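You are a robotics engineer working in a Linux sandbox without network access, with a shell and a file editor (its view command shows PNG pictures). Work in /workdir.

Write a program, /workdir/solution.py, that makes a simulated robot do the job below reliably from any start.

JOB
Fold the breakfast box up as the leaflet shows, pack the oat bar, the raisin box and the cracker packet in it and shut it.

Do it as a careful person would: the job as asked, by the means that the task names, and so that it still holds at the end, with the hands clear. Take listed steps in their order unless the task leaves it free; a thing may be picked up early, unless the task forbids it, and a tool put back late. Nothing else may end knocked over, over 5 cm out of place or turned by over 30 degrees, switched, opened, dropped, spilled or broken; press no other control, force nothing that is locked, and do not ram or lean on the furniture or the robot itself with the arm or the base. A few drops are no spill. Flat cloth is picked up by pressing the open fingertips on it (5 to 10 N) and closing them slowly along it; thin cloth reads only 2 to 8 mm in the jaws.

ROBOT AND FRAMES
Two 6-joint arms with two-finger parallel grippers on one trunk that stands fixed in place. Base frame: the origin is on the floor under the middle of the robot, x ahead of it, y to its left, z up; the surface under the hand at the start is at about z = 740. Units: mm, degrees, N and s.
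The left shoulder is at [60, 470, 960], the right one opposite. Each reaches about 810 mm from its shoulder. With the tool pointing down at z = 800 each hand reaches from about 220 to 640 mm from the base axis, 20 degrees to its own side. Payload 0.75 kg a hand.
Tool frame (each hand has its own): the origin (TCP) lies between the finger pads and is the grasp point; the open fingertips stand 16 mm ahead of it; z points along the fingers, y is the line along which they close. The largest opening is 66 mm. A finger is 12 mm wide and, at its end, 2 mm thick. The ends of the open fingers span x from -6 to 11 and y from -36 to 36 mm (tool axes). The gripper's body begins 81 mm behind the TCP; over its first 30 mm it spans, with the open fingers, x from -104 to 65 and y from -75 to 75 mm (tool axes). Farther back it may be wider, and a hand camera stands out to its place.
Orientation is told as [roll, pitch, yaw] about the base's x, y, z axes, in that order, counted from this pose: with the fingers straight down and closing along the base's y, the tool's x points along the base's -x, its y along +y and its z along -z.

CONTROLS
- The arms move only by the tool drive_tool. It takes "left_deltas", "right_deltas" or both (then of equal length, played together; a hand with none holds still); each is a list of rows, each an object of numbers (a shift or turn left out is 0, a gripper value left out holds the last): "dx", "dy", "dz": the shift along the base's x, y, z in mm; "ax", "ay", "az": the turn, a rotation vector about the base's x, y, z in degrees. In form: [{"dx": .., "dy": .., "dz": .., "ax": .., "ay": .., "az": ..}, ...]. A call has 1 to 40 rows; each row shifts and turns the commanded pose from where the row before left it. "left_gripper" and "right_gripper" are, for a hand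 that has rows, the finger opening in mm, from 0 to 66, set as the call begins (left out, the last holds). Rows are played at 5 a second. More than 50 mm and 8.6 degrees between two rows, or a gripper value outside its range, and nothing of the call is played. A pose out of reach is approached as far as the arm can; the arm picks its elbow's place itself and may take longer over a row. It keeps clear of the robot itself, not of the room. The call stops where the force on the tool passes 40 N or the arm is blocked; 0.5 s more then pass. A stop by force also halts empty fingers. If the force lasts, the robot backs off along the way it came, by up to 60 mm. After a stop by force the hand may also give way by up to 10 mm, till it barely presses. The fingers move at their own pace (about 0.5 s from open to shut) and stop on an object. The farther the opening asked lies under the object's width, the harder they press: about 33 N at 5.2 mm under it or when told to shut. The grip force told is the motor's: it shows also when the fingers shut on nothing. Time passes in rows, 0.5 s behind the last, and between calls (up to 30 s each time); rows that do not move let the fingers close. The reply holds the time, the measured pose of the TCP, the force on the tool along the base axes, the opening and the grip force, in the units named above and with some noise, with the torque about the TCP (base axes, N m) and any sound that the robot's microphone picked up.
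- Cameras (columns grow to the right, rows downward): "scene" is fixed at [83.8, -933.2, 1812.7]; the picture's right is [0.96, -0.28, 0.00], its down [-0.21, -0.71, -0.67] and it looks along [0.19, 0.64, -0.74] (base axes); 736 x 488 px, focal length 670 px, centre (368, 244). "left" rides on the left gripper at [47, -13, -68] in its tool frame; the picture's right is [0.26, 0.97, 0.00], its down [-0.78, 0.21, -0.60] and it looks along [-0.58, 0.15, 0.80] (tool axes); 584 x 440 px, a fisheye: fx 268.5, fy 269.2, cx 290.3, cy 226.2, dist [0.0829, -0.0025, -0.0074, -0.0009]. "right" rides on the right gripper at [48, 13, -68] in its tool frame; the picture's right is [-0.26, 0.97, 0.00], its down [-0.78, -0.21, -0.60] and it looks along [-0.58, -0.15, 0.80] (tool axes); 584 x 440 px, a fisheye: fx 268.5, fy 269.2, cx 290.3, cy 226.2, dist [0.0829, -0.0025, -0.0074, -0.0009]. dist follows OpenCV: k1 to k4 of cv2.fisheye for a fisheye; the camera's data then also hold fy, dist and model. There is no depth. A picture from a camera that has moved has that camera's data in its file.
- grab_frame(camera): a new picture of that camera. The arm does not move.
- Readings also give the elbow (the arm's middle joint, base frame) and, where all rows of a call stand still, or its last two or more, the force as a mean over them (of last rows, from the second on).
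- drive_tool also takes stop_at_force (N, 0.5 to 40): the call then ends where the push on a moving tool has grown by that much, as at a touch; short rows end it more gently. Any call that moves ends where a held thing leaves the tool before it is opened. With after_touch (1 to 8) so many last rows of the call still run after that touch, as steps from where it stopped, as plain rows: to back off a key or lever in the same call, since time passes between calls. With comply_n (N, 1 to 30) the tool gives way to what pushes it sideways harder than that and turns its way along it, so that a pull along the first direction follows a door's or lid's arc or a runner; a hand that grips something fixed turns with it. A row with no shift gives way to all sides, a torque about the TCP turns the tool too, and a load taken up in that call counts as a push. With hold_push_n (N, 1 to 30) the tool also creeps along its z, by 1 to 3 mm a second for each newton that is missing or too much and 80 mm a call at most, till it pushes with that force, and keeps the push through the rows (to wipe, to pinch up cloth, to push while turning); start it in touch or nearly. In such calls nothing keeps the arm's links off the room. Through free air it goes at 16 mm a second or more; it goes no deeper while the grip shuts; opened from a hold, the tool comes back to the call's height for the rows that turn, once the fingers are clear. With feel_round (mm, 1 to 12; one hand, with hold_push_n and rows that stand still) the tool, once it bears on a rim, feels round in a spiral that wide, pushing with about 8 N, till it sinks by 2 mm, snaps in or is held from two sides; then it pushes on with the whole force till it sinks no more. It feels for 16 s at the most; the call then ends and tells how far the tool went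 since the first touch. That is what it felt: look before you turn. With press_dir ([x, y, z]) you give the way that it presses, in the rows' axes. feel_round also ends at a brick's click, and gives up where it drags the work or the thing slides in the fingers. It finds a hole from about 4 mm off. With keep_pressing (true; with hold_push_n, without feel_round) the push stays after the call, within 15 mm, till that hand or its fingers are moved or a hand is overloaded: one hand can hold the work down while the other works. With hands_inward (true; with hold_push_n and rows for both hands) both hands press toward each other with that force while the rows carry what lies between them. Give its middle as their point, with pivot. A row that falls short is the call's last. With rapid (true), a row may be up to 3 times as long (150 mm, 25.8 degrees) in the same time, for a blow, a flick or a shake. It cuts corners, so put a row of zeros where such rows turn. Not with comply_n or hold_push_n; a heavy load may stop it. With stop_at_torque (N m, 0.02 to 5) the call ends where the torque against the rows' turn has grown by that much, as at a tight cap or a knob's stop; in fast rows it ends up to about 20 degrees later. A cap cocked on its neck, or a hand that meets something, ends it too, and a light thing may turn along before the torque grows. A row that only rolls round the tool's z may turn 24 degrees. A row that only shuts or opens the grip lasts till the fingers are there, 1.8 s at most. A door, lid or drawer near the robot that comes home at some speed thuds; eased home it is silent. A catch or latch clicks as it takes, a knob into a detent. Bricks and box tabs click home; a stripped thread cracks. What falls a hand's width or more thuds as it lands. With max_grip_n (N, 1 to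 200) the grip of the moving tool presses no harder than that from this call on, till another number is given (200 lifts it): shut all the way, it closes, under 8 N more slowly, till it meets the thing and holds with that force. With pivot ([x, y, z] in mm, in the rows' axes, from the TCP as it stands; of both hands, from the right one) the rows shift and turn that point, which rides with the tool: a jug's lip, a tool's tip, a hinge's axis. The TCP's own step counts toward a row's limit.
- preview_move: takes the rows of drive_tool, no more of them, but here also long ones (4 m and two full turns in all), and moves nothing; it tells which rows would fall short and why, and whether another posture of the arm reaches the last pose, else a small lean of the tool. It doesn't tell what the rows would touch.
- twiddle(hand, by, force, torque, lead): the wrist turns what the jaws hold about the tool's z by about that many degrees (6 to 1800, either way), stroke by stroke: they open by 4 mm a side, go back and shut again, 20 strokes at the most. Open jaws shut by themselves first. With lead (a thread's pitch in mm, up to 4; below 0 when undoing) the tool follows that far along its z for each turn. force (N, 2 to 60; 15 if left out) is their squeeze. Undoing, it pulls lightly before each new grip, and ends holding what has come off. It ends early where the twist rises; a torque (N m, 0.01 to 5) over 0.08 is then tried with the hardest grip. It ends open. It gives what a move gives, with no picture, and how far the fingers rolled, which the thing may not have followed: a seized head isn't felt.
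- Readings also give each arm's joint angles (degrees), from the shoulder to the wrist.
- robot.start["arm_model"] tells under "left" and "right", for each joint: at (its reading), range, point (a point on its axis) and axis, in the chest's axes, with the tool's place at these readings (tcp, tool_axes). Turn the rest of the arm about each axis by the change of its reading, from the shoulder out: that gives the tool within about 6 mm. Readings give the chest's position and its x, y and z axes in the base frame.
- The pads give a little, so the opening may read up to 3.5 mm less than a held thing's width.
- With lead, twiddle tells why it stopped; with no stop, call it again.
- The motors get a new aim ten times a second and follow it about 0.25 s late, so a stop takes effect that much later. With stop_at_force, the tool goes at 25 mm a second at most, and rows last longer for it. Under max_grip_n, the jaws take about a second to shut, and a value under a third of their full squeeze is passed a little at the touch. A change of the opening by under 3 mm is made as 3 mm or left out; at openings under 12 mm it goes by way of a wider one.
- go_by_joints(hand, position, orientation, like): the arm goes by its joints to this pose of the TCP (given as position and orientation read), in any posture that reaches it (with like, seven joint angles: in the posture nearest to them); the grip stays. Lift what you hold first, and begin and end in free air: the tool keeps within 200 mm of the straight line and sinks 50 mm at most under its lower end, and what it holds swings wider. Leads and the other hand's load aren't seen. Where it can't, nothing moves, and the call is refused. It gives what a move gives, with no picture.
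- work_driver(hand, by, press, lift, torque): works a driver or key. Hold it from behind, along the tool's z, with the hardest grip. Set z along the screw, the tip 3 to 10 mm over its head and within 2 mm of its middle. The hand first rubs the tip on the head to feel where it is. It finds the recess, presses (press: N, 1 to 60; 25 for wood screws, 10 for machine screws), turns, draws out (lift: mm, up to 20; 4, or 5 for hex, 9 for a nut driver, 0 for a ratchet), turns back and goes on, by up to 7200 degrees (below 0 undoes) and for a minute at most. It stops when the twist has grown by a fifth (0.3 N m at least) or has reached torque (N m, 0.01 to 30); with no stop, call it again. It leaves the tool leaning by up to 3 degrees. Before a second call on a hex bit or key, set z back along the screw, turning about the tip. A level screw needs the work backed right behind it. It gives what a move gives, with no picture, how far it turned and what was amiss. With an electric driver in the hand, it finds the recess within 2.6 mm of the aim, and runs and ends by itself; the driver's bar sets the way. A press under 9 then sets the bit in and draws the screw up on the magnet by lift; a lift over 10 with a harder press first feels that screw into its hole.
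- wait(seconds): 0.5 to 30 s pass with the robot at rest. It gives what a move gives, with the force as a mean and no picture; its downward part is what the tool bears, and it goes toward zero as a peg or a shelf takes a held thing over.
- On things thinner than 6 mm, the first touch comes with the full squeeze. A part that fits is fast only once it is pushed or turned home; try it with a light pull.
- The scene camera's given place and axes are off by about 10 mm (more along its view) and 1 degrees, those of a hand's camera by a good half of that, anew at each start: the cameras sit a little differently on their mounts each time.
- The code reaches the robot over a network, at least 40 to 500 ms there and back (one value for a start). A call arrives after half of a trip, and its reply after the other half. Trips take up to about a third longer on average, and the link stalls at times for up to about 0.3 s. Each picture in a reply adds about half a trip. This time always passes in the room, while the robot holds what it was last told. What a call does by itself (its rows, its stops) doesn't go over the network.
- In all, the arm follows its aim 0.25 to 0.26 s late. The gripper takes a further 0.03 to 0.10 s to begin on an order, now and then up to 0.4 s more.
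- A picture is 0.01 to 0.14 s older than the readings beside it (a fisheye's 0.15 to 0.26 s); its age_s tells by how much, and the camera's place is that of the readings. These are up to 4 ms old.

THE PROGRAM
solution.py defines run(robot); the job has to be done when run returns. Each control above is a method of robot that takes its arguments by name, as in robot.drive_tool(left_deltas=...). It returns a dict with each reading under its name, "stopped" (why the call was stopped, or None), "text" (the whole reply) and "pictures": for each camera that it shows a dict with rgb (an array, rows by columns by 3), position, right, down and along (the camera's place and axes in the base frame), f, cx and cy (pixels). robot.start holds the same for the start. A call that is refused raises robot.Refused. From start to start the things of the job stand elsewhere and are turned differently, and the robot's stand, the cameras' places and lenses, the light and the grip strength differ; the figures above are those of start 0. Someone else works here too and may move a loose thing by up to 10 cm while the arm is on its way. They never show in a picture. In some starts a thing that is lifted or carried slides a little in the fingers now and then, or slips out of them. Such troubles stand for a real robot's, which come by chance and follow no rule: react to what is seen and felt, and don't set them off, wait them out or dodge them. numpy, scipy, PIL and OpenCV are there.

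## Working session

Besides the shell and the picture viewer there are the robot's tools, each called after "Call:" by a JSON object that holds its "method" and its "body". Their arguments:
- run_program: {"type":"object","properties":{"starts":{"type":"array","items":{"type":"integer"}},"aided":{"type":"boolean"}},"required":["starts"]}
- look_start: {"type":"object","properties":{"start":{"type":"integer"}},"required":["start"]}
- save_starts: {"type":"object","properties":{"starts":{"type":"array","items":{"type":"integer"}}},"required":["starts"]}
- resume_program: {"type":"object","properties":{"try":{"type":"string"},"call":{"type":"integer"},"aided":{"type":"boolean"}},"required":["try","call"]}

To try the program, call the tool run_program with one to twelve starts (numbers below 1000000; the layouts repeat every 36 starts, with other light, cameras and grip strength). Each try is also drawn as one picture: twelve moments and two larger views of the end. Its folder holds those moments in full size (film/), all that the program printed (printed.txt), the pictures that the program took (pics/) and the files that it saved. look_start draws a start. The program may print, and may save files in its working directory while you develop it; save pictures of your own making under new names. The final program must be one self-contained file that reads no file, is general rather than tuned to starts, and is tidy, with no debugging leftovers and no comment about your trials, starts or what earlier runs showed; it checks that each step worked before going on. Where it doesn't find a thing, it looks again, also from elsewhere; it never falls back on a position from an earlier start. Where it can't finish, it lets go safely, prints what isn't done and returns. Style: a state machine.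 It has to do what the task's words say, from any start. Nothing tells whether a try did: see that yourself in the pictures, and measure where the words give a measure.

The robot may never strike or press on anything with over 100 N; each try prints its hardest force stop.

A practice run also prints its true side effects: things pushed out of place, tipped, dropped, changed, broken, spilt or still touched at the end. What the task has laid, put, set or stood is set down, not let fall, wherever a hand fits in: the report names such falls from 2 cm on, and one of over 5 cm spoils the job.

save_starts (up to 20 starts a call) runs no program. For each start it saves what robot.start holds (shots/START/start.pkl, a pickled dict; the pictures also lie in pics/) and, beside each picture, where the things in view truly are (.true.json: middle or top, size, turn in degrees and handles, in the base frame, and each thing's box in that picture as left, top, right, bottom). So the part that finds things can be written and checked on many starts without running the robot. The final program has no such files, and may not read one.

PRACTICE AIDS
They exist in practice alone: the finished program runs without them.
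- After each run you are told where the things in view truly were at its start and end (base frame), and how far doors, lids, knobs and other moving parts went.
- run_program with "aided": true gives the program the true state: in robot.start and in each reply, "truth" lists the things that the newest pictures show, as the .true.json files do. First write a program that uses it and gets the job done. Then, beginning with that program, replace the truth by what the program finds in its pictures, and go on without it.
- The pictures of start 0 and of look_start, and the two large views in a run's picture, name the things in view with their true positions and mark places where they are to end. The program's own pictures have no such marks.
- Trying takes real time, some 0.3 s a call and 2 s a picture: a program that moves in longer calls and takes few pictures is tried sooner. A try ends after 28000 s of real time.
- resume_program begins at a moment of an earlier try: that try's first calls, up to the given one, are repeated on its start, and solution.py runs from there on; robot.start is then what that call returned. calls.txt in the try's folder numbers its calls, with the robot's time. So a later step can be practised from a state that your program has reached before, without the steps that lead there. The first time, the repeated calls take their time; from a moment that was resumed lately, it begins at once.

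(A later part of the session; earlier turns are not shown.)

Call:
{"method": "run_program", "body": {"starts": [40,42,44,46,48,49,51,52,53,54], "aided": true}}

```text
start 40: the program ran to its end; ended at 1124 s after 625 calls; force stops 0; side effects: none; picture: runs/131_start40/film.png
truly, at the start (base frame, mm): breakfast box middle [301.0, -195.0, 741.0], turned -173.0 degrees; oat bar middle [253.0, 106.0, 750.0], turned 101.0 degrees; breakfast box inside top [301.0, -196.0, 743.0], turned -173.0 degrees; raisin box middle [344.0, 79.0, 749.0], turned 42.0 degrees; cracker packet middle [466.0, 225.0, 750.0], turned -52.0 degrees; breakfast box front wall middle [285.0, -70.0, 741.0], turned to -0.0 degrees (shut 90.0, open 0.0); breakfast box wall top middle [282.0, -43.0, 741.0], turned to 0.0 degrees (shut 90.0, open 0.0); breakfast box left side middle [420.0, -180.0, 741.0], turned to 0.0 degrees (shut 90.0, open 0.0); breakfast box left front ear middle [405.0, -53.0, 741.0], turned to -0.0 degrees (shut 90.0, open 0.0); breakfast box inner wall middle [278.0, -16.0, 741.0], turned to 0.0 degrees (shut 90.0, open 0.0); breakfast box right side middle [181.0, -210.0, 741.0], turned to 0.0 degrees (shut 90.0, open 0.0); breakfast box right front ear middle [165.0, -83.0, 741.0], turned to -0.0 degrees (shut 90.0, open 0.0); breakfast box back wall middle [316.0, -320.0, 741.0], turned to -0.0 degrees (shut 90.0, open 0.0); breakfast box left back ear middle [436.0, -304.0, 741.0], turned to 0.0 degrees (shut 90.0, open 0.0); breakfast box right back ear middle [196.0, -334.0, 741.0], turned to 0.0 degrees (shut 90.0, open 0.0); breakfast box lid middle [331.0, -439.0, 741.0], turned to 0.0 degrees (shut 90.0, open 0.0)
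truly, at the end (base frame, mm): breakfast box wall top middle [373.0, 265.0, 790.0], turned to 79.8 degrees (shut 90.0, open 0.0); breakfast box front wall middle [373.0, 268.0, 766.0], turned to 89.5 degrees (shut 90.0, open 0.0); breakfast box inner wall middle [373.0, 261.0, 767.0], turned to 99.2 degrees (shut 90.0, open 0.0); breakfast box back wall middle [367.0, 63.0, 766.0], turned to 87.5 degrees (shut 90.0, open 0.0); breakfast box lid middle [370.0, 159.0, 786.0], turned to 94.4 degrees (shut 90.0, open 0.0); breakfast box left side middle [467.0, 163.0, 766.0], turned to 90.5 degrees (shut 90.0, open 0.0); breakfast box right side middle [275.0, 169.0, 766.0], turned to 91.5 degrees (shut 90.0, open 0.0)
truly, parts that move: breakfast box front wall turns from 90 (shut) to 0 (open) degrees: -0 at the start, -0.2 to 90.6 on the way, 89.5 at the end; breakfast box wall top turns from 90 (shut) to 0 (open) degrees: 0 at the start, -0.5 to 98.1 on the way, 79.8 at the end; breakfast box left side turns from 90 (shut) to 0 (open) degrees: 0 at the start, 0 to 160.9 on the way, 90.5 at the end; breakfast box left front ear turns from 90 (shut) to 0 (open) degrees: -0 at the start, -78.1 to 166.3 on the way, 89.6 at the end; breakfast box inner wall turns from 90 (shut) to 0 (open) degrees: 0 at the start, -0.1 to 111 on the way, 99.2 at the end; breakfast box right side turns from 90 (shut) to 0 (open) degrees: 0 at the start, 0 to 161.3 on the way, 91.5 at the end; breakfast box right front ear turns from 90 (shut) to 0 (open) degrees: -0 at the start, -78.9 to 164.3 on the way, 89.6 at the end; breakfast box back wall turns from 90 (shut) to 0 (open) degrees: -0 at the start, -0.6 to 90.5 on the way, 87.5 at the end
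The box is folded, packed and shut.

start 42: the program ran to its end; ended at 1054 s after 605 calls; force stops 1, the hardest at 40 N; side effects: none; picture: runs/131_start42/film.png
truly, at the start (base frame, mm): breakfast box middle [475.0, -259.0, 741.0], turned -159.0 degrees; oat bar middle [328.0, 59.0, 750.0], turned 82.0 degrees; breakfast box inside top [475.0, -261.0, 743.0], turned -159.0 degrees; raisin box middle [482.0, 128.0, 749.0], turned 49.0 degrees; cracker packet middle [625.0, 79.0, 750.0], turned 120.0 degrees; breakfast box back wall middle [521.0, -376.0, 741.0], turned to -0.0 degrees (shut 90.0, open 0.0); breakfast box right back ear middle [408.0, -420.0, 741.0], turned to 0.0 degrees (shut 90.0, open 0.0); breakfast box right side middle [362.0, -303.0, 741.0], turned to 0.0 degrees (shut 90.0, open 0.0); breakfast box left back ear middle [633.0, -332.0, 741.0], turned to 0.0 degrees (shut 90.0, open 0.0); breakfast box left side middle [587.0, -215.0, 741.0], turned to 0.0 degrees (shut 90.0, open 0.0); breakfast box lid middle [565.0, -489.0, 741.0], turned to 0.0 degrees (shut 90.0, open 0.0); breakfast box front wall middle [429.0, -142.0, 741.0], turned to -0.0 degrees (shut 90.0, open 0.0); breakfast box right lid wing middle [463.0, -532.0, 741.0], turned to 0.0 degrees (shut 90.0, open 0.0); breakfast box right front ear middle [316.0, -185.0, 741.0], turned to -0.0 degrees (shut 90.0, open 0.0); breakfast box inner wall middle [409.0, -92.0, 741.0], turned to 0.0 degrees (shut 90.0, open 0.0); breakfast box wall top middle [419.0, -117.0, 741.0], turned to 0.0 degrees (shut 90.0, open 0.0)
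truly, at the end (base frame, mm): breakfast box wall top middle [371.0, 284.0, 790.0], turned to 80.2 degrees (shut 90.0, open 0.0); breakfast box front wall middle [371.0, 287.0, 766.0], turned to 89.5 degrees (shut 90.0, open 0.0); breakfast box inner wall middle [371.0, 280.0, 767.0], turned to 98.8 degrees (shut 90.0, open 0.0); breakfast box lid flap middle [371.0, 275.0, 763.0], turned to 85.3 degrees (shut 90.0, open 0.0); breakfast box back wall middle [370.0, 82.0, 766.0], turned to 87.5 degrees (shut 90.0, open 0.0); breakfast box lid middle [370.0, 178.0, 786.0], turned to 94.4 degrees (shut 90.0, open 0.0); breakfast box left side middle [467.0, 184.0, 766.0], turned to 90.3 degrees (shut 90.0, open 0.0); breakfast box right side middle [274.0, 186.0, 766.0], turned to 91.1 degrees (shut 90.0, open 0.0)
truly, parts that move: breakfast box back wall turns from 90 (shut) to 0 (open) degrees: -0 at the start, -0.5 to 90.5 on the way, 87.5 at the end; breakfast box right back ear turns from 90 (shut) to 0 (open) degrees: 0 at the start, -78.9 to 166 on the way, 89.5 at the end; breakfast box right side turns from 90 (shut) to 0 (open) degrees: 0 at the start, 0 to 161.3 on the way, 91.1 at the end; breakfast box left back ear turns from 90 (shut) to 0 (open) degrees: 0 at the start, -47 to 166.9 on the way, 89.4 at the end; breakfast box left side turns from 90 (shut) to 0 (open) degrees: 0 at the start, 0 to 152.7 on the way, 90.3 at the end; breakfast box lid turns from 90 (shut) to 0 (open) degrees: 0 at the start, -2 to 94.4 on the way, 94.4 at the end; breakfast box front wall turns from 90 (shut) to 0 (open) degrees: -0 at the start, -0.2 to 90.6 on the way, 89.5 at the end; breakfast box right lid wing turns from 90 (shut) to 0 (open) degrees: 0 at the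 start, 0 to 172 on the way, 96.9 at the end
Setback at the side walls: stopped in row 6 (right hand): the force on the tool passed its limit at 40 N (the readings are from after the stop); the commanded pose is now the measured one
The box is folded, packed and shut.

start 44: the program ran to its end; ended at 1129 s after 663 calls; force stops 1, the hardest at 40 N; side effects: none; picture: runs/131_start44/film.png
truly, at the start (base frame, mm): breakfast box middle [383.0, -159.0, 741.0], turned -160.0 degrees; oat bar middle [528.0, 174.0, 750.0], turned 154.0 degrees; breakfast box inside top [384.0, -160.0, 743.0], turned -160.0 degrees; raisin box middle [526.0, 34.0, 749.0], turned 112.0 degrees; cracker packet middle [361.0, 187.0, 750.0], turned 11.0 degrees; breakfast box front wall middle [339.0, -41.0, 741.0], turned to -0.0 degrees (shut 90.0, open 0.0); breakfast box left side middle [496.0, -116.0, 741.0], turned to 0.0 degrees (shut 90.0, open 0.0); breakfast box right side middle [270.0, -201.0, 741.0], turned to 0.0 degrees (shut 90.0, open 0.0); breakfast box wall top middle [330.0, -15.0, 741.0], turned to 0.0 degrees (shut 90.0, open 0.0); breakfast box back wall middle [427.0, -276.0, 741.0], turned to -0.0 degrees (shut 90.0, open 0.0); breakfast box left front ear middle [452.0, 3.0, 741.0], turned to -0.0 degrees (shut 90.0, open 0.0); breakfast box inner wall middle [321.0, 10.0, 741.0], turned to 0.0 degrees (shut 90.0, open 0.0); breakfast box right front ear middle [226.0, -81.0, 741.0], turned to -0.0 degrees (shut 90.0, open 0.0); breakfast box left back ear middle [540.0, -234.0, 741.0], turned to 0.0 degrees (shut 90.0, open 0.0); breakfast box right back ear middle [314.0, -318.0, 741.0], turned to 0.0 degrees (shut 90.0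, open 0.0); breakfast box lid middle [469.0, -389.0, 741.0], turned to 0.0 degrees (shut 90.0, open 0.0)
truly, at the end (base frame, mm): breakfast box wall top middle [378.0, 265.0, 790.0], turned to 80.1 degrees (shut 90.0, open 0.0); breakfast box front wall middle [378.0, 268.0, 766.0], turned to 89.5 degrees (shut 90.0, open 0.0); breakfast box inner wall middle [378.0, 261.0, 767.0], turned to 98.9 degrees (shut 90.0, open 0.0); breakfast box lid flap middle [378.0, 257.0, 763.0], turned to 85.3 degrees (shut 90.0, open 0.0); breakfast box back wall middle [376.0, 64.0, 766.0], turned to 87.5 degrees (shut 90.0, open 0.0); breakfast box lid middle [377.0, 160.0, 786.0], turned to 94.4 degrees (shut 90.0, open 0.0); breakfast box left side middle [474.0, 166.0, 766.0], turned to 89.9 degrees (shut 90.0, open 0.0); breakfast box right side middle [281.0, 167.0, 766.0], turned to 90.8 degrees (shut 90.0, open 0.0)
truly, parts that move: breakfast box front wall turns from 90 (shut) to 0 (open) degrees: -0 at the start, -0.2 to 90.6 on the way, 89.5 at the end; breakfast box left side turns from 90 (shut) to 0 (open) degrees: 0 at the start, 0 to 160.8 on the way, 89.9 at the end; breakfast box right side turns from 90 (shut) to 0 (open) degrees: 0 at the start, 0 to 161.4 on the way, 90.8 at the end; breakfast box wall top turns from 90 (shut) to 0 (open) degrees: 0 at the start, -0.5 to 100.9 on the way, 80.1 at the end; breakfast box back wall turns from 90 (shut) to 0 (open) degrees: -0 at the start, -0.7 to 90.5 on the way, 87.5 at the end; breakfast box left front ear turns from 90 (shut) to 0 (open) degrees: -0 at the start, -77.6 to 165.1 on the way, 89.6 at the end; breakfast box inner wall turns from 90 (shut) to 0 (open) degrees: 0 at the start, 0 to 111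 on the way, 98.9 at the end; breakfast box right front ear turns from 90 (shut) to 0 (open) degrees: -0 at the start, -78.9 to 164.4 on the way, 89.6 at the end
Setback at moving the packets aside: the cracker packet has been moved
Setback at the side walls: stopped in row 6 (right hand): the force on the tool passed its limit at 40 N (the readings are from after the stop); the commanded pose is now the measured one
The box is folded, packed and shut.

start 46: the program ran to its end; ended at 1004 s after 556 calls; force stops 0; side effects: none; picture: runs/131_start46/film.png
truly, at the start (base frame, mm): breakfast box middle [335.0, -22.0, 741.0], turned 175.0 degrees; oat bar middle [253.0, 392.0, 750.0], turned -6.0 degrees; breakfast box inside top [335.0, -24.0, 743.0], turned 175.0 degrees; raisin box middle [420.0, 389.0, 749.0], turned 81.0 degrees; cracker packet middle [583.0, 158.0, 750.0], turned 11.0 degrees; breakfast box inner wall middle [351.0, 157.0, 741.0], turned to 0.0 degrees (shut 90.0, open 0.0); breakfast box wall top middle [348.0, 130.0, 741.0], turned to -0.0 degrees (shut 90.0, open 0.0); breakfast box right side middle [215.0, -12.0, 741.0], turned to 0.0 degrees (shut 90.0, open 0.0); breakfast box front wall middle [346.0, 103.0, 741.0], turned to -0.0 degrees (shut 90.0, open 0.0); breakfast box right front ear middle [226.0, 115.0, 741.0], turned to -0.0 degrees (shut 90.0, open 0.0); breakfast box back wall middle [324.0, -148.0, 741.0], turned to -0.0 degrees (shut 90.0, open 0.0); breakfast box left front ear middle [466.0, 94.0, 741.0], turned to -0.0 degrees (shut 90.0, open 0.0); breakfast box right back ear middle [204.0, -136.0, 741.0], turned to 0.0 degrees (shut 90.0, open 0.0); breakfast box left side middle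 [455.0, -33.0, 741.0], turned to 0.0 degrees (shut 90.0, open 0.0); breakfast box left back ear middle [444.0, -158.0, 741.0], turned to 0.0 degrees (shut 90.0, open 0.0); breakfast box lid middle [313.0, -268.0, 741.0], turned to 0.0 degrees (shut 90.0, open 0.0)
truly, at the end (base frame, mm): breakfast box wall top middle [371.0, 282.0, 790.0], turned to 80.5 degrees (shut 90.0, open 0.0); breakfast box front wall middle [371.0, 286.0, 766.0], turned to 89.5 degrees (shut 90.0, open 0.0); breakfast box inner wall middle [371.0, 279.0, 767.0], turned to 98.5 degrees (shut 90.0, open 0.0); breakfast box back wall middle [365.0, 81.0, 766.0], turned to 87.6 degrees (shut 90.0, open 0.0); breakfast box lid middle [368.0, 177.0, 786.0], turned to 94.4 degrees (shut 90.0, open 0.0); breakfast box left side middle [465.0, 181.0, 766.0], turned to 89.6 degrees (shut 90.0, open 0.0); breakfast box right side middle [272.0, 187.0, 766.0], turned to 90.8 degrees (shut 90.0, open 0.0); leaflet middle [717.0, -127.0, 873.0], turned -76.0 degrees
truly, parts that move: breakfast box inner wall turns from 90 (shut) to 0 (open) degrees: 0 at the start, 0 to 110.6 on the way, 98.5 at the end; breakfast box wall top turns from 90 (shut) to 0 (open) degrees: -0 at the start, -1 to 99.5 on the way, 80.5 at the end; breakfast box right side turns from 90 (shut) to 0 (open) degrees: 0 at the start, 0 to 160.9 on the way, 90.8 at the end; breakfast box front wall turns from 90 (shut) to 0 (open) degrees: -0 at the start, -0.2 to 90.6 on the way, 89.5 at the end; breakfast box right front ear turns from 90 (shut) to 0 (open) degrees: -0 at the start, -78 to 165.8 on the way, 89.6 at the end; breakfast box back wall turns from 90 (shut) to 0 (open) degrees: -0 at the start, -0.3 to 90.5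 on the way, 87.6 at the end; breakfast box left front ear turns from 90 (shut) to 0 (open) degrees: -0 at the start, -75.5 to 165.6 on the way, 89.6 at the end; breakfast box right back ear turns from 90 (shut) to 0 (open) degrees: 0 at the start, -77.9 to 167.2 on the way, 89.5 at the end
The box is folded, packed and shut.

start 48: the program ran to its end; ended at 1191 s after 618 calls; force stops 0; side effects: none; picture: runs/131_start48/film.png
truly, at the start (base frame, mm): breakfast box middle [431.0, -219.0, 741.0], turned 150.0 degrees; oat bar middle [498.0, 162.0, 750.0], turned 15.0 degrees; breakfast box inside top [430.0, -221.0, 743.0], turned 150.0 degrees; raisin box middle [468.0, 77.0, 749.0], turned -36.0 degrees; cracker packet middle [318.0, 116.0, 750.0], turned -30.0 degrees; breakfast box back wall middle [367.0, -328.0, 741.0], turned to -0.0 degrees (shut 90.0, open 0.0); breakfast box left side middle [535.0, -280.0, 741.0], turned to 0.0 degrees (shut 90.0, open 0.0); breakfast box left back ear middle [471.0, -388.0, 741.0], turned to 0.0 degrees (shut 90.0, open 0.0); breakfast box right front ear middle [391.0, -48.0, 741.0], turned to -0.0 degrees (shut 90.0, open 0.0); breakfast box right side middle [327.0, -158.0, 741.0], turned to 0.0 degrees (shut 90.0, open 0.0); breakfast box front wall middle [494.0, -111.0, 741.0], turned to -0.0 degrees (shut 90.0, open 0.0); breakfast box right back ear middle [264.0, -266.0, 741.0], turned to 0.0 degrees (shut 90.0, open 0.0); breakfast box left front ear middle [599.0, -170.0, 741.0], turned to -0.0 degrees (shut 90.0, open 0.0); breakfast box wall top middle [508.0, -87.0, 741.0], turned to 0.0 degrees (shut 90.0, open 0.0); breakfast box lid middle [306.0, -432.0, 741.0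], turned to 0.0 degrees (shut 90.0, open 0.0); leaflet middle [731.0, -249.0, 873.0], turned -102.0 degrees
truly, at the end (base frame, mm): breakfast box inside top [373.0, 171.0, 743.0], turned 179.0 degrees; breakfast box wall top middle [376.0, 272.0, 790.0], turned to 81.8 degrees (shut 90.0, open 0.0); breakfast box front wall middle [376.0, 275.0, 766.0], turned to 89.5 degrees (shut 90.0, open 0.0); breakfast box inner wall middle [376.0, 268.0, 767.0], turned to 98.5 degrees (shut 90.0, open 0.0); breakfast box lid flap middle [376.0, 264.0, 763.0], turned to 83.9 degrees (shut 90.0, open 0.0); breakfast box back wall middle [371.0, 71.0, 766.0], turned to 87.5 degrees (shut 90.0, open 0.0); breakfast box lid middle [373.0, 166.0, 786.0], turned to 94.4 degrees (shut 90.0, open 0.0); breakfast box left lid wing middle [462.0, 167.0, 767.0], turned to 100.2 degrees (shut 90.0, open 0.0); breakfast box left side middle [470.0, 171.0, 766.0], turned to 90.2 degrees (shut 90.0, open 0.0); breakfast box right lid wing middle [284.0, 171.0, 767.0], turned to 97.9 degrees (shut 90.0, open 0.0); breakfast box right side middle [277.0, 176.0, 766.0], turned to 90.9 degrees (shut 90.0, open 0.0); leaflet middle [731.0, -249.0, 873.0], turned -102.0 degrees
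truly, parts that move: breakfast box back wall turns from 90 (shut) to 0 (open) degrees: -0 at the start, -0.7 to 90.5 on the way, 87.5 at the end; breakfast box left side turns from 90 (shut) to 0 (open) degrees: 0 at the start, 0 to 160.9 on the way, 90.2 at the end; breakfast box left back ear turns from 90 (shut) to 0 (open) degrees: 0 at the start, -78 to 165.3 on the way, 89.4 at the end; breakfast box right front ear turns from 90 (shut) to 0 (open) degrees: -0 at the start, -78.8 to 166.6 on the way, 89.6 at the end; breakfast box right side turns from 90 (shut) to 0 (open) degrees: 0 at the start, 0 to 161.5 on the way, 90.9 at the end; breakfast box front wall turns from 90 (shut) to 0 (open) degrees: -0 at the start, -0.2 to 90.6 on the way, 89.5 at the end; breakfast box right back ear turns from 90 (shut) to 0 (open) degrees: 0 at the start, -78.9 to 165.5 on the way, 89.5 at the end; breakfast box left front ear turns from 90 (shut) to 0 (open) degrees: -0 at the start, -78 to 165.7 on the way, 89.6 at the end
The box is folded, packed and shut.

start 49: the program ran to its end; ended at 1122 s after 650 calls; force stops 0; side effects: none; picture: runs/131_start49/film.png
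truly, at the start (base frame, mm): breakfast box middle [478.0, -175.0, 741.0], turned -161.0 degrees; oat bar middle [555.0, 387.0, 750.0], turned 158.0 degrees; breakfast box inside top [479.0, -177.0, 743.0], turned -161.0 degrees; raisin box middle [468.0, 212.0, 749.0], turned -141.0 degrees; cracker packet middle [613.0, 109.0, 750.0], turned -17.0 degrees; breakfast box right front ear middle [323.0, -93.0, 741.0], turned to -0.0 degrees (shut 90.0, open 0.0); breakfast box front wall middle [438.0, -56.0, 741.0], turned to -0.0 degrees (shut 90.0, open 0.0); breakfast box wall top middle [429.0, -30.0, 741.0], turned to -0.0 degrees (shut 90.0, open 0.0); breakfast box inner wall middle [420.0, -5.0, 741.0], turned to 0.0 degrees (shut 90.0, open 0.0); breakfast box right side middle [364.0, -214.0, 741.0], turned to 0.0 degrees (shut 90.0, open 0.0); breakfast box left front ear middle [551.0, -16.0, 741.0], turned to -0.0 degrees (shut 90.0, open 0.0); breakfast box left side middle [592.0, -136.0, 741.0], turned to 0.0 degrees (shut 90.0, open 0.0); breakfast box right back ear middle [404.0, -332.0, 741.0], turned to 0.0 degrees (shut 90.0, open 0.0); breakfast box back wall middle [519.0, -294.0, 741.0], turned to -0.0 degrees (shut 90.0, open 0.0); breakfast box left back ear middle [632.0, -255.0, 741.0], turned to 0.0 degrees (shut 90.0, open 0.0)
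truly, at the end (base frame, mm): breakfast box middle [384.0, 167.0, 741.0], turned 177.0 degrees; breakfast box wall top middle [389.0, 266.0, 790.0], turned to 81.1 degrees (shut 90.0, open 0.0); breakfast box front wall middle [390.0, 269.0, 766.0], turned to 89.5 degrees (shut 90.0, open 0.0); breakfast box back wall middle [378.0, 65.0, 766.0], turned to 87.5 degrees (shut 90.0, open 0.0); breakfast box inner wall middle [389.0, 262.0, 767.0], turned to 98.9 degrees (shut 90.0, open 0.0); breakfast box lid middle [383.0, 160.0, 786.0], turned to 94.4 degrees (shut 90.0, open 0.0); breakfast box left side middle [480.0, 162.0, 766.0], turned to 90.5 degrees (shut 90.0, open 0.0); breakfast box right side middle [287.0, 173.0, 766.0], turned to 90.3 degrees (shut 90.0, open 0.0)
truly, parts that move: breakfast box right front ear turns from 90 (shut) to 0 (open) degrees: -0 at the start, -78.9 to 163.7 on the way, 89.6 at the end; breakfast box front wall turns from 90 (shut) to 0 (open) degrees: -0 at the start, -0.1 to 90.6 on the way, 89.5 at the end; breakfast box wall top turns from 90 (shut) to 0 (open) degrees: -0 at the start, -1 to 98.2 on the way, 81.1 at the end; breakfast box inner wall turns from 90 (shut) to 0 (open) degrees: 0 at the start, -0.1 to 111 on the way, 98.9 at the end; breakfast box right side turns from 90 (shut) to 0 (open) degrees: 0 at the start, 0 to 161.6 on the way, 90.3 at the end; breakfast box left front ear turns from 90 (shut) to 0 (open) degrees: -0 at the start, -76.9 to 164 on the way, 89.6 at the end; breakfast box left side turns from 90 (shut) to 0 (open) degrees: 0 at the start, 0 to 160.6 on the way, 90.5 at the end; breakfast box right back ear turns from 90 (shut) to 0 (open) degrees: 0 at the start, -78.9 to 166.2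 on the way, 89.4 at the end
The box is folded, packed and shut.

start 51: the program ran to its end; ended at 1231 s after 626 calls; force stops 0; side effects: none; picture: runs/131_start51/film.png
truly, at the start (base frame, mm): breakfast box middle [320.0, -187.0, 741.0], turned -177.0 degrees; oat bar middle [451.0, 228.0, 750.0], turned 112.0 degrees; breakfast box inside top [320.0, -189.0, 743.0], turned -177.0 degrees; raisin box middle [300.0, 144.0, 749.0], turned -66.0 degrees; cracker packet middle [478.0, 47.0, 750.0], turned -96.0 degrees; breakfast box left side middle [440.0, -181.0, 741.0], turned to 0.0 degrees (shut 90.0, open 0.0); breakfast box left front ear middle [434.0, -54.0, 741.0], turned to -0.0 degrees (shut 90.0, open 0.0); breakfast box front wall middle [314.0, -61.0, 741.0], turned to -0.0 degrees (shut 90.0, open 0.0); breakfast box wall top middle [313.0, -34.0, 741.0], turned to 0.0 degrees (shut 90.0, open 0.0); breakfast box inner wall middle [311.0, -7.0, 741.0], turned to 0.0 degrees (shut 90.0, open 0.0); breakfast box left back ear middle [446.0, -306.0, 741.0], turned to 0.0 degrees (shut 90.0, open 0.0); breakfast box back wall middle [326.0, -313.0, 741.0], turned to -0.0 degrees (shut 90.0, open 0.0); breakfast box right side middle [199.0, -193.0, 741.0], turned to 0.0 degrees (shut 90.0, open 0.0); breakfast box right front ear middle [193.0, -65.0, 741.0], turned to -0.0 degrees (shut 90.0, open 0.0); breakfast box right back ear middle [205.0, -318.0, 741.0], turned to 0.0 degrees (shut 90.0, open 0.0); breakfast box left lid wing middle [442.0, -431.0, 741.0], turned to 0.0 degrees (shut 90.0, open 0.0)
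truly, at the end (base frame, mm): breakfast box wall top middle [368.0, 276.0, 790.0], turned to 80.2 degrees (shut 90.0, open 0.0); breakfast box front wall middle [368.0, 279.0, 766.0], turned to 89.5 degrees (shut 90.0, open 0.0); breakfast box inner wall middle [368.0, 272.0, 767.0], turned to 98.8 degrees (shut 90.0, open 0.0); breakfast box back wall middle [370.0, 75.0, 766.0], turned to 87.5 degrees (shut 90.0, open 0.0); breakfast box lid middle [369.0, 170.0, 786.0], turned to 94.4 degrees (shut 90.0, open 0.0); breakfast box left side middle [465.0, 178.0, 766.0], turned to 90.4 degrees (shut 90.0, open 0.0); breakfast box right side middle [273.0, 176.0, 766.0], turned to 91.2 degrees (shut 90.0, open 0.0)
truly, parts that move: breakfast box left side turns from 90 (shut) to 0 (open) degrees: 0 at the start, 0 to 160.9 on the way, 90.4 at the end; breakfast box left front ear turns from 90 (shut) to 0 (open) degrees: -0 at the start, -78 to 164.6 on the way, 89.6 at the end; breakfast box front wall turns from 90 (shut) to 0 (open) degrees: -0 at the start, -0.2 to 90.6 on the way, 89.5 at the end; breakfast box wall top turns from 90 (shut) to 0 (open) degrees: 0 at the start, -0.2 to 98.4 on the way, 80.2 at the end; breakfast box inner wall turns from 90 (shut) to 0 (open) degrees: 0 at the start, 0 to 110.9 on the way, 98.8 at the end; breakfast box left back ear turns from 90 (shut) to 0 (open) degrees: 0 at the start, -77.9 to 166.4 on the way, 89.5 at the end; breakfast box back wall turns from 90 (shut) to 0 (open) degrees: -0 at the start, -0.6 to 90.5 on the way, 87.5 at the end; breakfast box right side turns from 90 (shut) to 0 (open) degrees: 0 at the start, 0 to 161.4 on the way, 91.2 at the end
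Setback at packing: the raisin box has been moved
The box is folded, packed and shut.

start 52: the program ran to its end; ended at 1106 s after 597 calls; force stops 0; side effects: none; picture: runs/131_start52/film.png
truly, at the start (base frame, mm): breakfast box middle [474.0, -218.0, 741.0], turned 175.0 degrees; oat bar middle [379.0, 204.0, 750.0], turned -15.0 degrees; breakfast box inside top [473.0, -220.0, 743.0], turned 175.0 degrees; raisin box middle [301.0, -3.0, 749.0], turned -33.0 degrees; cracker packet middle [620.0, 209.0, 750.0], turned 81.0 degrees; breakfast box back wall middle [463.0, -344.0, 741.0], turned to -0.0 degrees (shut 90.0, open 0.0); breakfast box right back ear middle [343.0, -333.0, 741.0], turned to 0.0 degrees (shut 90.0, open 0.0); breakfast box left back ear middle [583.0, -354.0, 741.0], turned to 0.0 degrees (shut 90.0, open 0.0); breakfast box right side middle [353.0, -208.0, 741.0], turned to 0.0 degrees (shut 90.0, open 0.0); breakfast box left side middle [594.0, -229.0, 741.0], turned to 0.0 degrees (shut 90.0, open 0.0); breakfast box lid middle [453.0, -464.0, 741.0], turned to 0.0 degrees (shut 90.0, open 0.0); breakfast box right lid wing middle [342.0, -458.0, 741.0], turned to 0.0 degrees (shut 90.0, open 0.0); breakfast box left lid wing middle [563.0, -477.0, 741.0], turned to 0.0 degrees (shut 90.0, open 0.0); breakfast box front wall middle [484.0, -93.0, 741.0], turned to -0.0 degrees (shut 90.0, open 0.0); breakfast box right front ear middle [364.0, -81.0, 741.0], turned to -0.0 degrees (shut 90.0, open 0.0); breakfast box wall top middle [487.0, -66.0, 741.0], turned to -0.0 degrees (shut 90.0, open 0.0)
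truly, at the end (base frame, mm): breakfast box wall top middle [371.0, 272.0, 790.0], turned to 80.2 degrees (shut 90.0, open 0.0); breakfast box front wall middle [371.0, 275.0, 766.0], turned to 89.5 degrees (shut 90.0, open 0.0); breakfast box inner wall middle [371.0, 268.0, 767.0], turned to 98.9 degrees (shut 90.0, open 0.0); breakfast box back wall middle [371.0, 70.0, 766.0], turned to 87.5 degrees (shut 90.0, open 0.0); breakfast box lid middle [371.0, 166.0, 786.0], turned to 94.4 degrees (shut 90.0, open 0.0); breakfast box right side middle [275.0, 173.0, 766.0], turned to 91.5 degrees (shut 90.0, open 0.0); breakfast box left side middle [468.0, 173.0, 766.0], turned to 89.6 degrees (shut 90.0, open 0.0)
truly, parts that move: breakfast box back wall turns from 90 (shut) to 0 (open) degrees: -0 at the start, -0.5 to 90.5 on the way, 87.5 at the end; breakfast box right back ear turns from 90 (shut) to 0 (open) degrees: 0 at the start, -78.9 to 165.9 on the way, 89.5 at the end; breakfast box left back ear turns from 90 (shut) to 0 (open) degrees: 0 at the start, -76.4 to 166.1 on the way, 89.4 at the end; breakfast box right side turns from 90 (shut) to 0 (open) degrees: 0 at the start, 0 to 161.4 on the way, 91.5 at the end; breakfast box left side turns from 90 (shut) to 0 (open) degrees: 0 at the start, 0 to 160.5 on the way, 89.6 at the end; breakfast box lid turns from 90 (shut) to 0 (open) degrees: 0 at the start, -1.9 to 94.4 on the way, 94.4 at the end; breakfast box right lid wing turns from 90 (shut) to 0 (open) degrees: 0 at the start, 0 to 172 on the way, 97.8 at the end; breakfast box left lid wing turns from 90 (shut) to 0 (open) degrees: 0 at the start, 0 to 172 on the way, 99.7 at the end
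The box is folded, packed and shut.

start 53: the program ran to its end; ended at 1191 s after 643 calls; force stops 0; side effects: none; picture: runs/131_start53/film.png
truly, at the start (base frame, mm): breakfast box middle [351.0, 15.0, 741.0], turned -164.0 degrees; oat bar middle [242.0, 282.0, 750.0], turned 119.0 degrees; breakfast box inside top [351.0, 14.0, 743.0], turned -164.0 degrees; raisin box middle [339.0, 328.0, 749.0], turned -153.0 degrees; cracker packet middle [523.0, 207.0, 750.0], turned -14.0 degrees; breakfast box right side middle [235.0, -18.0, 741.0], turned to 0.0 degrees (shut 90.0, open 0.0); breakfast box right back ear middle [271.0, -139.0, 741.0], turned to 0.0 degrees (shut 90.0, open 0.0); breakfast box back wall middle [386.0, -105.0, 741.0], turned to -0.0 degrees (shut 90.0, open 0.0); breakfast box right front ear middle [199.0, 104.0, 741.0], turned to -0.0 degrees (shut 90.0, open 0.0); breakfast box front wall middle [315.0, 136.0, 741.0], turned to -0.0 degrees (shut 90.0, open 0.0); breakfast box wall top middle [308.0, 162.0, 741.0], turned to 0.0 degrees (shut 90.0, open 0.0); breakfast box left side middle [467.0, 49.0, 741.0], turned to 0.0 degrees (shut 90.0, open 0.0); breakfast box inner wall middle [300.0, 188.0, 741.0], turned to 0.0 degrees (shut 90.0, open 0.0); breakfast box left back ear middle [502.0, -71.0, 741.0], turned to 0.0 degrees (shut 90.0, open 0.0); breakfast box left front ear middle [431.0, 172.0, 741.0], turned to -0.0 degrees (shut 90.0, open 0.0); breakfast box right lid wing middle [315.0, -255.0, 741.0], turned to 0.0 degrees (shut 90.0, open 0.0)
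truly, at the end (base frame, mm): breakfast box wall top middle [376.0, 269.0, 790.0], turned to 80.5 degrees (shut 90.0, open 0.0); breakfast box front wall middle [376.0, 272.0, 766.0], turned to 89.5 degrees (shut 90.0, open 0.0); breakfast box inner wall middle [376.0, 265.0, 767.0], turned to 98.5 degrees (shut 90.0, open 0.0); breakfast box back wall middle [376.0, 68.0, 766.0], turned to 87.5 degrees (shut 90.0, open 0.0); breakfast box lid middle [376.0, 163.0, 786.0], turned to 94.4 degrees (shut 90.0, open 0.0); breakfast box left side middle [473.0, 170.0, 766.0], turned to 90.0 degrees (shut 90.0, open 0.0); breakfast box right side middle [280.0, 170.0, 766.0], turned to 91.4 degrees (shut 90.0, open 0.0); leaflet middle [728.0, -217.0, 873.0], turned -98.0 degrees
truly, parts that move: breakfast box right side turns from 90 (shut) to 0 (open) degrees: 0 at the start, 0 to 161.5 on the way, 91.4 at the end; breakfast box right back ear turns from 90 (shut) to 0 (open) degrees: 0 at the start, -78.8 to 165.7 on the way, 89.5 at the end; breakfast box back wall turns from 90 (shut) to 0 (open) degrees: -0 at the start, -0.5 to 90.5 on the way, 87.5 at the end; breakfast box right front ear turns from 90 (shut) to 0 (open) degrees: -0 at the start, -78.9 to 163.6 on the way, 89.6 at the end; breakfast box front wall turns from 90 (shut) to 0 (open) degrees: -0 at the start, -0.2 to 90.6 on the way, 89.5 at the end; breakfast box wall top turns from 90 (shut) to 0 (open) degrees: 0 at the start, -1.4 to 98.1 on the way, 80.5 at the end; breakfast box left side turns from 90 (shut) to 0 (open) degrees: 0 at the start, 0 to 159.9 on the way, 90 at the end; breakfast box inner wall turns from 90 (shut) to 0 (open) degrees: 0 at the start, -0.1 to 109 on the way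, 98.5 at the end
Setback at moving the packets aside: the cracker packet has been moved
The box is folded, packed and shut.

start 54: the program ran to its end; ended at 1090 s after 629 calls; force stops 0; side effects: none; picture: runs/131_start54/film.png
truly, at the start (base frame, mm): breakfast box middle [460.0, -187.0, 741.0], turned -172.0 degrees; oat bar middle [236.0, 118.0, 750.0], turned 12.0 degrees; breakfast box inside top [460.0, -188.0, 743.0], turned -172.0 degrees; raisin box middle [403.0, 281.0, 749.0], turned 119.0 degrees; cracker packet middle [397.0, 88.0, 750.0], turned 49.0 degrees; breakfast box inner wall middle [435.0, -8.0, 741.0], turned to 0.0 degrees (shut 90.0, open 0.0); breakfast box right front ear middle [323.0, -77.0, 741.0], turned to -0.0 degrees (shut 90.0, open 0.0); breakfast box wall top middle [439.0, -35.0, 741.0], turned to 0.0 degrees (shut 90.0, open 0.0); breakfast box front wall middle [442.0, -62.0, 741.0], turned to -0.0 degrees (shut 90.0, open 0.0); breakfast box right side middle [340.0, -203.0, 741.0], turned to 0.0 degrees (shut 90.0, open 0.0); breakfast box left front ear middle [562.0, -44.0, 741.0], turned to -0.0 degrees (shut 90.0, open 0.0); breakfast box right back ear middle [357.0, -327.0, 741.0], turned to 0.0 degrees (shut 90.0, open 0.0); breakfast box back wall middle [477.0, -311.0, 741.0], turned to -0.0 degrees (shut 90.0, open 0.0)
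truly, at the end (base frame, mm): breakfast box wall top middle [371.0, 270.0, 790.0], turned to 80.3 degrees (shut 90.0, open 0.0); breakfast box front wall middle [371.0, 273.0, 766.0], turned to 89.5 degrees (shut 90.0, open 0.0); breakfast box inner wall middle [371.0, 266.0, 767.0], turned to 98.7 degrees (shut 90.0, open 0.0); breakfast box lid flap middle [371.0, 262.0, 763.0], turned to 85.3 degrees (shut 90.0, open 0.0); breakfast box back wall middle [373.0, 69.0, 766.0], turned to 87.5 degrees (shut 90.0, open 0.0); breakfast box lid middle [372.0, 165.0, 786.0], turned to 94.4 degrees (shut 90.0, open 0.0); breakfast box left side middle [469.0, 173.0, 766.0], turned to 89.8 degrees (shut 90.0, open 0.0); breakfast box right lid wing middle [282.0, 166.0, 767.0], turned to 95.6 degrees (shut 90.0, open 0.0); breakfast box right side middle [276.0, 170.0, 766.0], turned to 91.5 degrees (shut 90.0, open 0.0); leaflet middle [770.0, -136.0, 873.0], turned -89.0 degrees
truly, parts that move: breakfast box inner wall turns from 90 (shut) to 0 (open) degrees: 0 at the start, 0 to 110.9 on the way, 98.7 at the end; breakfast box right front ear turns from 90 (shut) to 0 (open) degrees: -0 at the start, -78.8 to 164.2 on the way, 89.6 at the end; breakfast box wall top turns from 90 (shut) to 0 (open) degrees: 0 at the start, -0.2 to 98.1 on the way, 80.3 at the end; breakfast box front wall turns from 90 (shut) to 0 (open) degrees: -0 at the start, -0.2 to 90.5 on the way, 89.5 at the end; breakfast box right side turns from 90 (shut) to 0 (open) degrees: 0 at the start, 0 to 161.6 on the way, 91.5 at the end; breakfast box left front ear turns from 90 (shut) to 0 (open) degrees: -0 at the start, -76.9 to 165.1 on the way, 89.6 at the end; breakfast box right back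 ear turns from 90 (shut) to 0 (open) degrees: 0 at the start, -78.9 to 166.5 on the way, 89.5 at the end; breakfast box back wall turns from 90 (shut) to 0 (open) degrees: -0 at the start, -0.3 to 90.5 on the way, 87.5 at the end
The box is folded, packed and shut.
```

```bash
cd /workdir; cat > dev/Q.sh <<'E'
#!/bin/bash
# very short summary
n=${1:-$(ls /workdir/runs | tail -1 | cut -c1-3)}
for d in /workdir/runs/${n}_*; do
echo "$(basename $d): $(grep -o '> [a-z_]*' $d/log.txt | cut -c3- | sort | uniq -c | awk '{split("nip 3 sweep 4 fold_ear 4 break_wall_top 1 lock_front 1 break_back_wall 1 raise_back_wall 1 start_wing 2 fold_wing 2 fold_tuck 1 bring_lid_over 1 tuck_in 1",a," "); for(i=1;i<24;i+=2) N[a[i]]=a[i+1]; if(N[$2]!=$1) printf "%s=%s ",$2,$1}') | $(grep -E 'STOP|PRINT|Error' $d/log.txt | grep -v 'Setback.*stopped in' | cut -c1-70 | tr -s ' ' | tr '\n' ';') | look $(grep lastlook $d/log.txt | grep -o ' 0\.[0-9][0-9] ' | sort | head -1)"
done
E
bash dev/Q.sh
```

```text
131_start40: drag_blank=2 move_box=7 move_packet=6 nip=4  | PRINT The box is folded, packed and shut.; | look  0.83 
131_start42: drag_blank=2 let_go=1 move_box=7 move_packet=6 nudge_packet=1  |  STOP 152 stopped in row 6 (right hand): the force on the tool passe;PRINT The box is folded, packed and shut.; | look  0.87 
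131_start44: drag_blank=3 let_go=2 move_box=8 move_packet=7 nip=5  | PRINT Setback at moving the packets aside: the cracker packet has been; STOP 142 stopped in row 6 (right hand): the force on the tool passe;PRINT The box is folded, packed and shut.; | look  0.87 
131_start46: drag_blank=1 move_box=5 move_packet=4  | PRINT The box is folded, packed and shut.; | look  0.82 
131_start48: drag_blank=2 move_box=7 move_packet=6 nip=4  | PRINT The box is folded, packed and shut.; | look  0.86 
131_start49: drag_blank=2 move_box=10 move_packet=5 nip=5 nudge_packet=1  | PRINT The box is folded, packed and shut.; | look  0.86 
131_start51: drag_blank=3 let_go=1 move_box=6 move_packet=7 nip=4  | PRINT Setback at packing: the raisin box has been moved;PRINT The box is folded, packed and shut.; | look  0.80 
131_start52: drag_blank=1 move_box=6 move_packet=6 nudge_packet=1  | PRINT The box is folded, packed and shut.; | look  0.85 
131_start53: drag_blank=1 let_go=1 move_box=6 move_packet=8  | PRINT Setback at moving the packets aside: the cracker packet has been; STOP 37 stopped in row 5 (left hand): the held thing left the tool;; STOP 57 stopped in row 5 (left hand): the held thing left the tool;; STOP 76 stopped in row 10 (left hand): the held thing left the tool;PRINT The box is folded, packed and shut.; | look  0.68 
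131_start54: drag_blank=2 move_box=7 move_packet=6 nip=5  | PRINT The box is folded, packed and shut.; | look  0.86 
```

```bash
cd /workdir; ls; ls dev dev/parts; wc -l dev/final.py; cat solution.py | head -50
```

```text
dev
mont.py
pics
runs
shots
solution.py
start0
t1.py
t2.py
dev:
C.sh
L.sh
Q.sh
S.sh
W10.pkl
W17.pkl
__pycache__
build.sh
cal.pkl
crop.py
ed.py
est.py
ex.py
final.py
final_v1.py
geo.py
harness.py
job.py
job_rod.py
lg.py
lint.py
mot.py
off.py
off2.py
parts
parts_bak1
parts_bak_0118
s2.sh
scenecams.pkl
sh.sh
show.py
show.sh
t10.py
t11.py
t12.py
t13.py
t14.py
t15.py
t16.py
t17.py
t18.py
t19.py
t20.py
t21.py
t22.py
t23.py
t24.py
t25.py
t26.py
t27.py
t28.py
t29.py
t3.py
t30.py
t31.py
t32.py
t33.py
t34.py
t35.py
t36.py
t37.py
t38.py
t39.py
t4.py
t40.py
t41.py
t5.py
t50.py
t51.py
t6.py
t60.py
t61.py
t62.py
t7.py
t8.py
t9.py
util.py
vis.py

dev/parts:
1_geo.py
2_box.py
3_vis.py
4_est.py
5_rig.py
6_job.py
2019 dev/final.py
import sys; sys.path.insert(0,'/workdir/dev')
from harness import *
def run(robot): dev_run(robot,resume=None,stop='none'.split(','),verbose='none'.split(','),tries=99,limit=8)
```

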